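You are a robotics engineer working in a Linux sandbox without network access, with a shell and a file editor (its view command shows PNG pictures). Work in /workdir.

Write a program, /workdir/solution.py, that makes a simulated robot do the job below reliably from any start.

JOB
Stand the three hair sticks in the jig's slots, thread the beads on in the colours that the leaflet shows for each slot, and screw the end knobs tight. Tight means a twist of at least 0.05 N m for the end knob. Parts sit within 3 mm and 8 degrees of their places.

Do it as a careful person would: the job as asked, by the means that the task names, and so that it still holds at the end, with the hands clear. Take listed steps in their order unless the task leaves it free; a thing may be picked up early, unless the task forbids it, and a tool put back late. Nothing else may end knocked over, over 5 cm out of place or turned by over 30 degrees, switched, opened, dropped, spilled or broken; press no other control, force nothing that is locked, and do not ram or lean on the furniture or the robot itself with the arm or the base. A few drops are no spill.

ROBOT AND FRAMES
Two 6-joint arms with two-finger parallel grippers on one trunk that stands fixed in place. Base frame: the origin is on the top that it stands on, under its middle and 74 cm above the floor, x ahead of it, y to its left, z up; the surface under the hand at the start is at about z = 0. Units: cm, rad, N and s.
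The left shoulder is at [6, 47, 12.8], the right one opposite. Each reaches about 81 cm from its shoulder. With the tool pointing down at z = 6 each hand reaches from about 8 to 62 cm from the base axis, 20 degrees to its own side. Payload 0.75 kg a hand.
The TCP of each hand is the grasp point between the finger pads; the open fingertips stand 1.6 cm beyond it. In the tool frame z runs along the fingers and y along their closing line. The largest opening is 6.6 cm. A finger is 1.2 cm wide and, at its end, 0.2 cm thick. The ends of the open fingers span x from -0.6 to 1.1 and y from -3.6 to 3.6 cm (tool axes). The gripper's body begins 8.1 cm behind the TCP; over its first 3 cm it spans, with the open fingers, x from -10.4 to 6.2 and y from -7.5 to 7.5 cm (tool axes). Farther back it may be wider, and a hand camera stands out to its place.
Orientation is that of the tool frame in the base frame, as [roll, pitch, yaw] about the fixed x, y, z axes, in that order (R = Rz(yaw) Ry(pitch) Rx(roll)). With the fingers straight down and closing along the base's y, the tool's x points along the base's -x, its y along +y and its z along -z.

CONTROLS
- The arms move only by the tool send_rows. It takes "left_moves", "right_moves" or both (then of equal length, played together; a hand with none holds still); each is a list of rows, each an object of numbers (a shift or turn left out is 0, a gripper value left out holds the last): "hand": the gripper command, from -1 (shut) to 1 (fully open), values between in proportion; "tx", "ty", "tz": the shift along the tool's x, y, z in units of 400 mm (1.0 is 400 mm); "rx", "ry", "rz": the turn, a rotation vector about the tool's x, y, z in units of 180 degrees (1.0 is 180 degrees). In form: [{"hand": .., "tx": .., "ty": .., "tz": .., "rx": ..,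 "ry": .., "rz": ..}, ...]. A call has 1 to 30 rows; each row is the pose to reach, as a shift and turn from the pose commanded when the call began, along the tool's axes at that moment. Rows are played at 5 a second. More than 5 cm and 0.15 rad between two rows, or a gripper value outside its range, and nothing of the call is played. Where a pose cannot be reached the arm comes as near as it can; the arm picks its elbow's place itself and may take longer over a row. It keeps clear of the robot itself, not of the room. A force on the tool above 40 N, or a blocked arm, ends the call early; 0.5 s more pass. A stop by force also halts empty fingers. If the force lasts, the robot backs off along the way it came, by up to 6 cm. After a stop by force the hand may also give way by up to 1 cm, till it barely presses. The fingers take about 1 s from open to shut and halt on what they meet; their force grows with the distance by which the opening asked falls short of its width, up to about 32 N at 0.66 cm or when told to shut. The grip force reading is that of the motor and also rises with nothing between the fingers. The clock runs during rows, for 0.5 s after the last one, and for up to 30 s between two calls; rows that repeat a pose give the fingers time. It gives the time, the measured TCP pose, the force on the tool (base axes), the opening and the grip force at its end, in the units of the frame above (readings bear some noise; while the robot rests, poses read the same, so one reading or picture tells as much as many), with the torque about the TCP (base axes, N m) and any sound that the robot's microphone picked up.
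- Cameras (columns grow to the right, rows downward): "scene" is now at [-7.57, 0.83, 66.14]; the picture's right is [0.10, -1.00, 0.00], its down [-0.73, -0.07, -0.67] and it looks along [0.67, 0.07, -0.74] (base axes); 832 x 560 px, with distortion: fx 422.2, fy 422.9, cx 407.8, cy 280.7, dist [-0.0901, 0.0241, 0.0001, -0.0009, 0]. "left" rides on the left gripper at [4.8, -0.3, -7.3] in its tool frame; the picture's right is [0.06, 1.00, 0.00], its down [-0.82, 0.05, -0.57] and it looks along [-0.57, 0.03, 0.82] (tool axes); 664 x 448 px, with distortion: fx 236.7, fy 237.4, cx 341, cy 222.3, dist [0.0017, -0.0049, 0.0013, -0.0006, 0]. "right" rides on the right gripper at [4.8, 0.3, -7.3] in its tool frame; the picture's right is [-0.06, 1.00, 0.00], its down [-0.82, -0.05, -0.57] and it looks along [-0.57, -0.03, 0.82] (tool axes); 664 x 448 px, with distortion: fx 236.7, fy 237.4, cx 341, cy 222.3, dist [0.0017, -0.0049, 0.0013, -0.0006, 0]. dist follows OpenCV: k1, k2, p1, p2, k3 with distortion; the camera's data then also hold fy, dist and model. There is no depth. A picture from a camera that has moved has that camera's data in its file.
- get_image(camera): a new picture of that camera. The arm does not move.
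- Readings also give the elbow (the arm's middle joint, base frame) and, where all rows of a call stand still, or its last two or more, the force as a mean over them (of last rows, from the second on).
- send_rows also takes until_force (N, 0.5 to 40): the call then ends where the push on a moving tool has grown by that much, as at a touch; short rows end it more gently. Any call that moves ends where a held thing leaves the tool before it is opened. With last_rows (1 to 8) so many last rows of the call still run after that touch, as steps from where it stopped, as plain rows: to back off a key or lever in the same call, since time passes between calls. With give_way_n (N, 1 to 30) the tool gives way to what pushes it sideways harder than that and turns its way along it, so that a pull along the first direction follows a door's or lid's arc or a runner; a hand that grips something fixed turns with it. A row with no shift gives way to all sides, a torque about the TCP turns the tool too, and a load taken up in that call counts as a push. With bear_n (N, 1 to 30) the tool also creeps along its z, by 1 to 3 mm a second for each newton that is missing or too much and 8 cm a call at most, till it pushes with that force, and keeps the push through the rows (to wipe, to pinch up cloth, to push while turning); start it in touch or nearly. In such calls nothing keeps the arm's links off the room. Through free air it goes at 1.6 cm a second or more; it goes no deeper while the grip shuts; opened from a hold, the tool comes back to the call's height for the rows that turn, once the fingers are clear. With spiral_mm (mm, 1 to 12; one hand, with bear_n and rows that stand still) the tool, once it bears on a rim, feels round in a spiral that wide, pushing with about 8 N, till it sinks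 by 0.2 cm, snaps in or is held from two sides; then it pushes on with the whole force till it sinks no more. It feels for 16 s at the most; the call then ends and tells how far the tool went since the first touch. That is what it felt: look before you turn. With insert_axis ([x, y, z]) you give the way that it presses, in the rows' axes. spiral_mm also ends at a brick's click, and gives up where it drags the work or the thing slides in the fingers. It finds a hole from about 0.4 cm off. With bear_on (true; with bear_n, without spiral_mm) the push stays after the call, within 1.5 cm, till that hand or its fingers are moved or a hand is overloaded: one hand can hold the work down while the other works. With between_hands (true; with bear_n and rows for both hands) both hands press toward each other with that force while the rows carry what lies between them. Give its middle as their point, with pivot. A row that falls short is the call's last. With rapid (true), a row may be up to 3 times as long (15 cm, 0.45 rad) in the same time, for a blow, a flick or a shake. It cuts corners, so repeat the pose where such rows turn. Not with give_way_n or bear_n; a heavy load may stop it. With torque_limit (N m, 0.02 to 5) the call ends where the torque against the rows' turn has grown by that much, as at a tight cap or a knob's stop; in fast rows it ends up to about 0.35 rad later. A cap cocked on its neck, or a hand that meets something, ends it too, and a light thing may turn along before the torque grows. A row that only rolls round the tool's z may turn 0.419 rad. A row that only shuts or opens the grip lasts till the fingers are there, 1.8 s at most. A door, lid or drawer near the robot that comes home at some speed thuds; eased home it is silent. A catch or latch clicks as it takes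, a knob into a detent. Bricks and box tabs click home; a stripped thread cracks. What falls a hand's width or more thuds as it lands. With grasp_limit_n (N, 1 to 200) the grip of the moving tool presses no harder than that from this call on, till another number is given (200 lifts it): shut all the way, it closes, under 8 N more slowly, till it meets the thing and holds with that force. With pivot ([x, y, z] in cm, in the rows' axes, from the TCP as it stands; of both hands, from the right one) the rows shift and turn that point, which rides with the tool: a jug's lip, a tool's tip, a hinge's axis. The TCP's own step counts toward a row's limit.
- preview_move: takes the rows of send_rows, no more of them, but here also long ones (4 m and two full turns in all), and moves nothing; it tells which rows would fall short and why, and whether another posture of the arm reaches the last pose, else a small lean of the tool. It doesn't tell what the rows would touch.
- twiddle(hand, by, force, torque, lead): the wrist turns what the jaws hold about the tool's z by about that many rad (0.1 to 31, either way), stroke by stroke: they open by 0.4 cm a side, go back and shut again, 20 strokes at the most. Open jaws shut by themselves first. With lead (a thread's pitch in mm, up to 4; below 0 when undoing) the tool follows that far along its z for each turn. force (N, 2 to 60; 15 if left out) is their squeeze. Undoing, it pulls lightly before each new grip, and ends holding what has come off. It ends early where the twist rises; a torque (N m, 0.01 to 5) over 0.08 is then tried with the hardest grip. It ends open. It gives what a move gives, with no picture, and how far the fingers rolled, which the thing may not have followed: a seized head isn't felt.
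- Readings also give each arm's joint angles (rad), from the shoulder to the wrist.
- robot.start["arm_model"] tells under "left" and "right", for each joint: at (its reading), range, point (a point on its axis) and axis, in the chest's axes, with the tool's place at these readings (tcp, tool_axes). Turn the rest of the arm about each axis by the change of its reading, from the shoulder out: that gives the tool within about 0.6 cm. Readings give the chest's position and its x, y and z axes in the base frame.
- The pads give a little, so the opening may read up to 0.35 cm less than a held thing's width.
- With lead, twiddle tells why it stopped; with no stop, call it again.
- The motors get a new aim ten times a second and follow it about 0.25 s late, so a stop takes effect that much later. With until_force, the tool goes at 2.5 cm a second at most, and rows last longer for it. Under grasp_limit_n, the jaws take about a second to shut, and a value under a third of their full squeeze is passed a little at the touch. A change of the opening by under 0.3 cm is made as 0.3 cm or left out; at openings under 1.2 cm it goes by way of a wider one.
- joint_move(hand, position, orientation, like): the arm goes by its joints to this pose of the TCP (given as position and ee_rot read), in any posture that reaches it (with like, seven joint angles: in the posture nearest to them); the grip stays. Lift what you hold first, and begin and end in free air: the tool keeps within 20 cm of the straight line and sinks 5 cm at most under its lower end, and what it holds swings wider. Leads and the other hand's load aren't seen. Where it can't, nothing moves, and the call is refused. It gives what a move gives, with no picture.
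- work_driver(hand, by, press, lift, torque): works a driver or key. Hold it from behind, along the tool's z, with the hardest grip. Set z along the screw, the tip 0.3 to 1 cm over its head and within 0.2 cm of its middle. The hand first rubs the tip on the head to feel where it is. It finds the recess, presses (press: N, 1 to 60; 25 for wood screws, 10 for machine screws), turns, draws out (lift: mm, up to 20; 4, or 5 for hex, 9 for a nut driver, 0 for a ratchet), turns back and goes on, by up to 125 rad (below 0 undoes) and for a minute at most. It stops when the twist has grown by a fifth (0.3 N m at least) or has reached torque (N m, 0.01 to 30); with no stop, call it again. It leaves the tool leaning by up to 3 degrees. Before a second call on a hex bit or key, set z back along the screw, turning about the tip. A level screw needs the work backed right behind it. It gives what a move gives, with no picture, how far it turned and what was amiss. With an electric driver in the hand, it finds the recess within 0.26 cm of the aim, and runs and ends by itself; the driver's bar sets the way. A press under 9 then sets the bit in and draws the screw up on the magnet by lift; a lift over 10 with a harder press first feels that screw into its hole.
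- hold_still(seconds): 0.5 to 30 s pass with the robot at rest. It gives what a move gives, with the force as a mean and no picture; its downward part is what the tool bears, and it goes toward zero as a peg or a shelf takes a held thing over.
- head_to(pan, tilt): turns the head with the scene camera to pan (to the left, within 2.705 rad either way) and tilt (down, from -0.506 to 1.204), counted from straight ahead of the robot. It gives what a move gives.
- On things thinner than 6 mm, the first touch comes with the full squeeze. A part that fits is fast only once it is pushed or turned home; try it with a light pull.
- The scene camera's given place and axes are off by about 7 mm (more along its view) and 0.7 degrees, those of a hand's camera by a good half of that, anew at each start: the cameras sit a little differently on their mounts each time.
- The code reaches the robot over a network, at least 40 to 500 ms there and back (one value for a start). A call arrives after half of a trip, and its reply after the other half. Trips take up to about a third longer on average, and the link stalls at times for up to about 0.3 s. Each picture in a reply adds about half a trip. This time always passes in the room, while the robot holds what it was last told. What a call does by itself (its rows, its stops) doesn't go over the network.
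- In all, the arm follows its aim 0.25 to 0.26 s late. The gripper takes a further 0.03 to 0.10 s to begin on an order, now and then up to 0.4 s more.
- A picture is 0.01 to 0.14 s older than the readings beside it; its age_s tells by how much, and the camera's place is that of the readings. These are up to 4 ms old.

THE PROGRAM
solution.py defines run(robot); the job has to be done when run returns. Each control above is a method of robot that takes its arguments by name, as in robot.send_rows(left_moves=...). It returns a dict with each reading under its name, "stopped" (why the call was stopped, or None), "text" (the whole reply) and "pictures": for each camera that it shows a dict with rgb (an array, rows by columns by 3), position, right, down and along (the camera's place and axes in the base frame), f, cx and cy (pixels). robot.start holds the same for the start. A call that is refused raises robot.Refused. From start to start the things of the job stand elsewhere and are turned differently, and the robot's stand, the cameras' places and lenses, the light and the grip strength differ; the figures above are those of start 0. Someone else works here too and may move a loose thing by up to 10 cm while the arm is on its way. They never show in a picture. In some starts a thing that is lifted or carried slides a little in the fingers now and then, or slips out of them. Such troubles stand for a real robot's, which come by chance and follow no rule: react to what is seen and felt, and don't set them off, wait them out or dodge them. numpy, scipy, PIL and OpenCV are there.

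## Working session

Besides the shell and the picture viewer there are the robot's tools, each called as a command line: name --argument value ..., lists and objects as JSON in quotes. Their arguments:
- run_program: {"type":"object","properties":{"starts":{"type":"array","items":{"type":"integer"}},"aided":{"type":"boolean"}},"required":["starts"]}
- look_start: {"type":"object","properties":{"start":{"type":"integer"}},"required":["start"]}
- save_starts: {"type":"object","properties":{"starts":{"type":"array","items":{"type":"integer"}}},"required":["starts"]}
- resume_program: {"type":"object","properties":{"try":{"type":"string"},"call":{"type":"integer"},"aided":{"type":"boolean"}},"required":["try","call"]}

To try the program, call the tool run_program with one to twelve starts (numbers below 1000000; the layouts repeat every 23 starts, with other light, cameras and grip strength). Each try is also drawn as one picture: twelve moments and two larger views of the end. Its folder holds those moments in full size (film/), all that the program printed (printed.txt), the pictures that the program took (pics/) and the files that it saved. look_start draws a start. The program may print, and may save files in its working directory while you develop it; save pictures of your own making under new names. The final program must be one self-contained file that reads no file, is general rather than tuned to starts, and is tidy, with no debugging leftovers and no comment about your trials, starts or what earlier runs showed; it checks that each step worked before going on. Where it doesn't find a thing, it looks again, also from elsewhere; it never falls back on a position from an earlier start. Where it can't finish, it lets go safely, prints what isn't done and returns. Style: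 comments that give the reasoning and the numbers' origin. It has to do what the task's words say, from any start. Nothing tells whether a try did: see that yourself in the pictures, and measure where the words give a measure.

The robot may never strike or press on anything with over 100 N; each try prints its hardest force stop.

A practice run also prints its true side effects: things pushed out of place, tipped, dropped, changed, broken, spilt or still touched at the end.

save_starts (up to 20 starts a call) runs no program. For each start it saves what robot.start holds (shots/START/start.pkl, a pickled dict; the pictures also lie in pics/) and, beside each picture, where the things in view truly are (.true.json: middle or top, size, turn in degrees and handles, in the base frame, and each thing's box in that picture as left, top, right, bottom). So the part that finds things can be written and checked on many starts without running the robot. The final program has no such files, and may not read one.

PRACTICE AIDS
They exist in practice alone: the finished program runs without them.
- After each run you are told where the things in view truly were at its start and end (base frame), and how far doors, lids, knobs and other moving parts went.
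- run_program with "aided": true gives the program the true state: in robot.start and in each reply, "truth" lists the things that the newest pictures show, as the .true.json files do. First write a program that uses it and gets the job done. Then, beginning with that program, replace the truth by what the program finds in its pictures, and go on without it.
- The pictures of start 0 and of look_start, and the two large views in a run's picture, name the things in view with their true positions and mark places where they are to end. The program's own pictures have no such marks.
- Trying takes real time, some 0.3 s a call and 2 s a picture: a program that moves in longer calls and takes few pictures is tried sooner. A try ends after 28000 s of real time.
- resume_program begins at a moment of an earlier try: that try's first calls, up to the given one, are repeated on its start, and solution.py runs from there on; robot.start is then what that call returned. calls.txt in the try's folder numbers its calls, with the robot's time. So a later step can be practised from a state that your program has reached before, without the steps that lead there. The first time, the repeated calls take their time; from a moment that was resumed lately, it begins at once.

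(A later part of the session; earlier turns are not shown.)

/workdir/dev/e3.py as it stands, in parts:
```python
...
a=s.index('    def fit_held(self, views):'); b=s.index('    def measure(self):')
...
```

```bash
cd /workdir; sed -n 953,973p runs/068_start199/calls.txt; cat dev/harness.py; cat dev/resume.txt; cat dev/build.py; grep -h -E "touch|pressed|follow|^ *pin " runs/067_*/notes.txt | head -60
```

```text
953 1479.9 s get_image
954 1481.8 s send_rows
955 1483.1 s send_rows
956 1483.2 s get_image
957 1485.4 s send_rows
958 1487.0 s send_rows
959 1488.2 s send_rows
960 1489.5 s send_rows
961 1490.9 s send_rows
962 1492.3 s send_rows
963 1496.2 s send_rows
964 1497.2 s send_rows
965 1497.3 s get_image
966 1499.0 s send_rows
967 1499.1 s get_image
968 1501.0 s send_rows
969 1502.3 s send_rows
970 1503.3 s send_rows
971 1506.9 s send_rows
972 1507.1 s get_image
973 1508.4 s send_rows
exec(open('/workdir/dev/lib.py').read())
import os,time,traceback,copy
LOG=[]; T0=time.time(); QUIET=False
def fmt(w):
    if isinstance(w,(float,np.floating)): return '%.2f'%w
    if isinstance(w,(list,tuple)): return '['+' '.join(fmt(x) for x in w)+']'
    return str(w)
def note(*words):
    line='%d| '%len(LOG)+' '.join(fmt(w) for w in words)
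    if QUIET is not None:
        with open(NOTES,'a') as f: f.write(line+'\n')
    else: print(line)
NOTES='notes.txt'
def strip(r):
    r=dict(r)
    if 'pictures' in r: r['pictures']={k:{a:b for a,b in p.items() if a!='rgb'} for k,p in r['pictures'].items()}
    return r
def load_log(run):
    start,log=pickle.load(open(f'/workdir/runs/{run}/log.pkl','rb')); return start,log
class Done(BaseException): pass
class Tape:
    """Replays the first calls of an earlier run, then goes live; logs everything."""
    def __init__(s,robot,run=None,upto=10**9):
        s.robot=robot; s.old=[]; s.truth=[]
        if run: s.start,s.old=load_log(run); s.old=s.old[:upto]
        else: s.start=robot.start
        s.Refused=getattr(robot,'Refused',KeyError)
    def __getattr__(s,name):
        def call(**kw):
            if len(LOG)<len(s.old):
                n,k,r,jpg=s.old[len(LOG)]
                if n!=name: print('REPLAY MISMATCH',len(LOG),n,name); raise Done()
                LOG.append((n,k,r,jpg)); r=copy.deepcopy(r)
                for c,f in jpg.items(): r['pictures'][c]['rgb']=cv2.imdecode(f,1)
            else:
                if s.robot is None: raise Done()
                r=getattr(s.robot,name)(**kw)
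                LOG.append((name,kw,strip(r),{c:cv2.imencode('.png',np.asarray(p['rgb']),[cv2.IMWRITE_PNG_COMPRESSION,1])[1] for c,p in r.get('pictures',{}).items()}))
                if r.get('stopped'): note('STOPPED',name,r['stopped'])
            if r.get('truth'): s.truth=r['truth']
            return r
        return call
def near_truth(tape,p,word=''):
    c=[t for t in tape.truth if word in t['name']]
    if not c: return None
    t=min(c,key=lambda t:norm(np.subtract(t['centre'],p))); return t['name'],t['centre'],t['yaw'],t['tilt'],t['foot_top_z']
def harness(robot,main,run=None,upto=10**9):
    tape=Tape(robot,run,upto)
    try: main(tape)
    except Done: pass
    except Exception: print(traceback.format_exc()[-900:])
    finally:
        if robot is not None: pickle.dump((tape.start,LOG),open('log.pkl','wb')); print('calls',len(LOG),'cpu',round(time.process_time()))
import io
class _P(pickle.Pickler):
    def persistent_id(s,o):
        if isinstance(o,Tape): return 'TAPE'
        if isinstance(o,type) and globals().get(o.__name__) is o: return o.__name__
class _U(pickle.Unpickler):
    def persistent_load(s,n): return s.tape if n=='TAPE' else globals()[n]
BASE=[0]
def checkpoint(obj,folder='.'):
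    n=BASE[0]+len(LOG)
    with open(f'{folder}/cp{n}.pkl','wb') as f: _P(f).dump(obj)
    return n
def restore(tape,run,n):
    u=_U(open(f'/workdir/runs/{run}/cp{n}.pkl','rb')); u.tape=tape; BASE[0]=n
    return u.load()
def views_of(run):
    """(index, camera, picture dict with rgb) of a logged run"""
    for i,(n,k,r,jpg) in enumerate(load_log(run)[1]):
        for c,f in jpg.items(): yield i,c,dict(r['pictures'][c],rgb=cv2.imdecode(f,1))
034_start25 969
import ast,glob,re
src=''.join(open(f).read() for f in sorted(glob.glob('/workdir/src/s*.py')))
lines=src.split('\n'); drop=set()
tree=ast.parse(src)
for node in ast.walk(tree):
    if isinstance(node,ast.Expr) and isinstance(node.value,ast.Call) and getattr(node.value.func,'id','')=='note':
        drop|=set(range(node.lineno-1,node.end_lineno))
    if isinstance(node,ast.FunctionDef) and node.name=='note':
        drop|=set(range(node.lineno-1,node.end_lineno+2))
out='\n'.join(l for i,l in enumerate(lines) if i not in drop)
compile(out,'solution.py','exec')
assert 'note(' not in out and 'checkpoint' not in out
open('/workdir/solution.py','w').write(out)
# unused names
tree=ast.parse(out); words=re.findall(r'\w+',out)
for node in ast.walk(tree):
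    if isinstance(node,(ast.FunctionDef,ast.ClassDef)) and words.count(node.name)<2 and node.name not in('run','__init__'): print('unused def',node.name)
    if isinstance(node,ast.FunctionDef):
        st={n.id for n in ast.walk(node) if isinstance(n,ast.Name) and isinstance(n.ctx,ast.Store)}|{a.arg for a in node.args.args}
        ld={n.id for n in ast.walk(node) if isinstance(n,ast.Name) and isinstance(n.ctx,ast.Load)}
        if st-ld-{'_','self'}: print('unused in',node.name,st-ld-{'_','self'})
at={n.attr for n in ast.walk(tree) if isinstance(n,ast.Attribute) and isinstance(n.ctx,ast.Store)}
ld={n.attr for n in ast.walk(tree) if isinstance(n,ast.Attribute) and isinstance(n.ctx,ast.Load)}
print('unused attrs',at-ld)
print('unused consts',[w for w in set(words) if w.isupper() and len(w)>3 and words.count(w)<2])
print(len(out.split('\n')),'lines; long:',[i+1 for i,l in enumerate(out.split('\n')) if len(l)>125])
727| touch [-0.02 -0.05 -0.12]
728| pressed [-0.03 -0.05 -0.18] [0.50 1.30 6.40]
733| follow 31.40 48.47
830| touch [ 0.04 -0.06 -0.15]
831| pressed [-0.04 -0.06 -0.31] [3.20 -3.70 10.30]
836| follow 18.91 50.89
942| touch [-0.14 -0.01 -0.05]
945| touch [-0.04  0.    0.05]
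946| pressed [-0.08 -0.09 -0.24] [1.90 -2.40 8.30]
951| follow 6.02 42.39
705| touch [-0.21  0.01  0.06]
711| touch [-0.03 -0.03 -0.01]
712| pressed [ 0.04  0.04 -0.25] [3.20 -2.80 2.20]
717| follow 36.45 90.47
825| touch [-0.04 -0.04  0.01]
826| pressed [-0.06 -0.05 -0.4 ] [3.40 -3.10 3.40]
831| follow 13.74 91.84
945| touch [0.07 0.02 0.1 ]
946| pressed [ 0.02  0.01 -0.28] [2.50 -3.20 11.40]
951| follow 23.09 84.93
665| touch [-0.06 -0.05 -0.12]
666| pressed [-0.11 -0.09 -0.39] [3.80 -2.10 7.30]
671| follow 6.44 85.83
778| touch [-0.05 -0.01 -0.06]
779| pressed [-0.1  -0.03 -0.27] [0.70 -0.80 5.40]
784| follow 43.77 94.09
874| touch [-0.07 -0.01 -0.15]
875| pressed [-0.15 -0.12 -0.24] [2.50 -2.90 12.20]
880| follow 6.51 72.47
584| touch [ 0.02 -0.05 -0.02]
585| pressed [-0.08 -0.14 -0.37] [1.90 -0.90 11.80]
590| follow 12.30 65.54
692| touch [-0.06 -0.03  0.09]
693| pressed [-0.03 -0.02 -0.21] [3.70 -2.20 4.10]
698| follow 5.22 67.21
792| touch [-0.03 -0.01 -0.12]
793| pressed [-0.12 -0.09 -0.28] [2.30 -2.40 11.90]
798| follow 5.83 53.20
609| touch [-0.02 -0.05 -0.16]
610| pressed [-0.1  -0.1  -0.26] [1.60 -0.90 12.30]
615| follow 14.10 65.07
717| touch [-0.03 -0.01  0.06]
718| pressed [-0.16 -0.13 -0.32] [1.60 -1.00 8.90]
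723| follow 9.98 64.67
812| touch [-0.06 -0.06 -0.05]
813| pressed [-0.05 -0.01 -0.44] [1.70 -2.90 7.70]
818| follow 31.03 56.37
563| touch [-0.02 -0.03 -0.01]
564| pressed [-0.07 -0.08 -0.23] [1.40 -0.50 10.20]
569| follow 22.20 72.60
652| touch [-0.03  0.03  0.13]
653| pressed [-0.03  0.02 -0.22] [3.40 -2.20 4.70]
658| follow 11.39 72.39
765| touch [-0.02 -0.04 -0.02]
766| pressed [-0.11  0.   -0.15] [1.50 -1.30 7.70]
771| follow 8.13 50.37
560| touch [0.01 0.04 0.02]
561| pressed [-0.12 -0.05 -0.35] [0.70 -0.70 12.90]
566| follow 9.85 65.46
667| touch [ 0.06 -0.03 -0.02]
```

```bash
cd /workdir; ls -ld --time-style=full-iso runs/* | awk '{print $7,$9}' | cut -c1-8,19- | tail -75 | awk '{split($2,a,"_"); if(a[1]!=p) print; p=a[1]}'; ls runs | cut -d_ -f1,2- | awk -F_ '{c[$1]++; n[$1]=$0} END{for(k in c) print k,c[k],n[k]}' | sort | tail -35; for f in runs/06[4-7]_*/notes.txt; do grep -h -E "touch|pressed" $f; done | grep -c pressed
```

```text
20:42:35 runs/050_start141
21:24:45 runs/052_start136
21:30:59 runs/053_start136
21:36:30 runs/054_start136
21:39:41 runs/055_start136
21:43:00 runs/056_start136
22:21:31 runs/057_start149
23:12:12 runs/058_start154
23:44:49 runs/059_start154
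00:12:17 runs/060_start154
00:15:00 runs/061_start154
01:06:39 runs/063_start154
02:06:18 runs/064_start156
02:52:02 runs/065_start161
03:39:24 runs/066_start173
05:46:55 runs/067_start177
07:41:07 runs/068_start197
031 4 031_start6
032 4 032_start30
033 1 033_start23
034 6 034_start32
035 1 035_start25
036 4 036_start53
037 4 037_start15
038 6 038_start21
039 1 039_start19
040 1 040_start19
041 3 041_start47
042 1 042_start19
043 1 043_start42
044 1 044_start47
045 8 045_start22
046 8 046_start126
047 2 047_start124
049 8 049_start142
050 10 050_start148
052 1 052_start136
053 1 053_start136
054 1 054_start136
055 1 055_start136
056 1 056_start136
057 12 057_start160
058 1 058_start154
059 1 059_start154
060 1 060_start154
061 1 061_start154
063 2 063_start156
064 1 064_start156
065 12 065_start172
066 12 066_start185
067 12 067_start196
068 12 068_start208
104
```

```bash
cd /workdir; python - <<'E'
import cv2,numpy as np
ims=[]
for n,box in ((1009,(270,130,410,270)),(1012,(270,110,410,250)),(1021,(270,110,410,250)),(1023,(270,110,410,250))):
    im=cv2.imread(f'runs/068_start199/pics/{n}_left.png')
    c=im[box[1]:box[3],box[0]:box[2]]
    c=cv2.resize(c,(480,480),interpolation=cv2.INTER_CUBIC)
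    c=np.uint8(255*(c/255.)**0.7)
    cv2.putText(c,str(n),(2,18),0,.7,(0,255,255),2); ims.append(c)
cv2.imwrite('v/a.png',np.hstack(ims))
E
```

```text
(no output)
```

View /workdir/v/a.png

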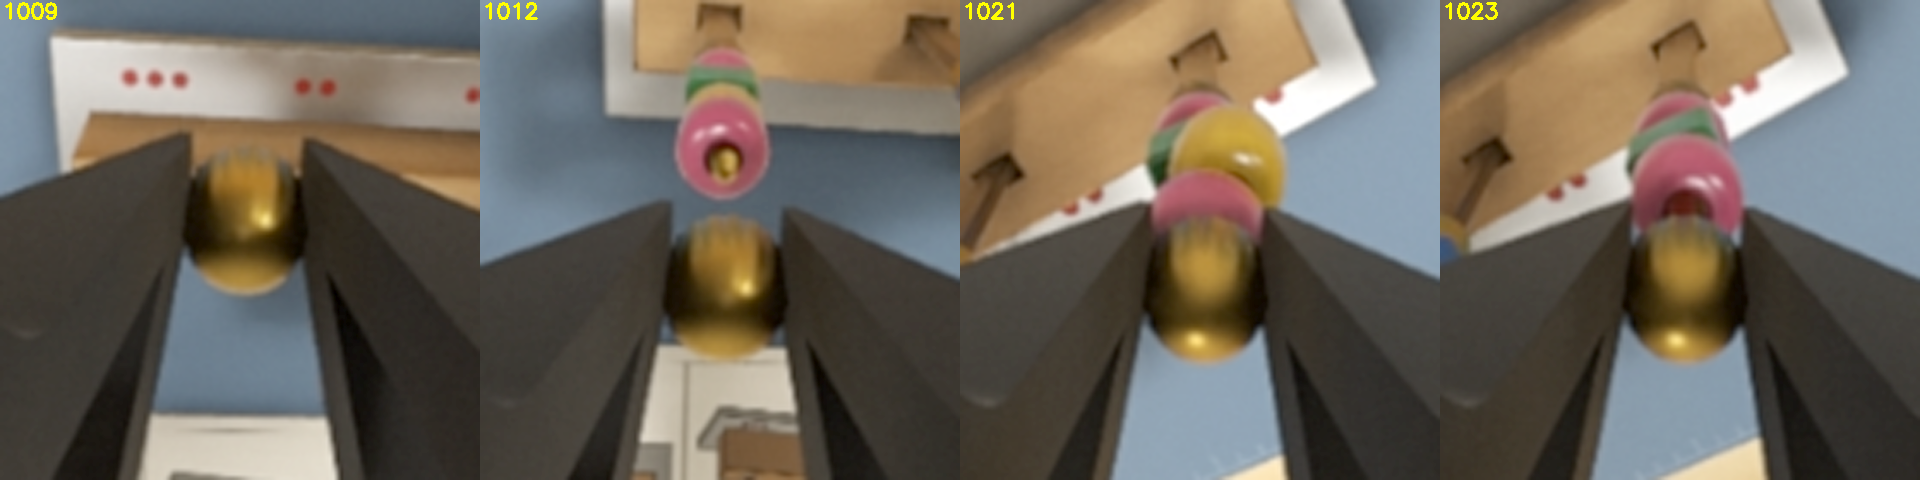

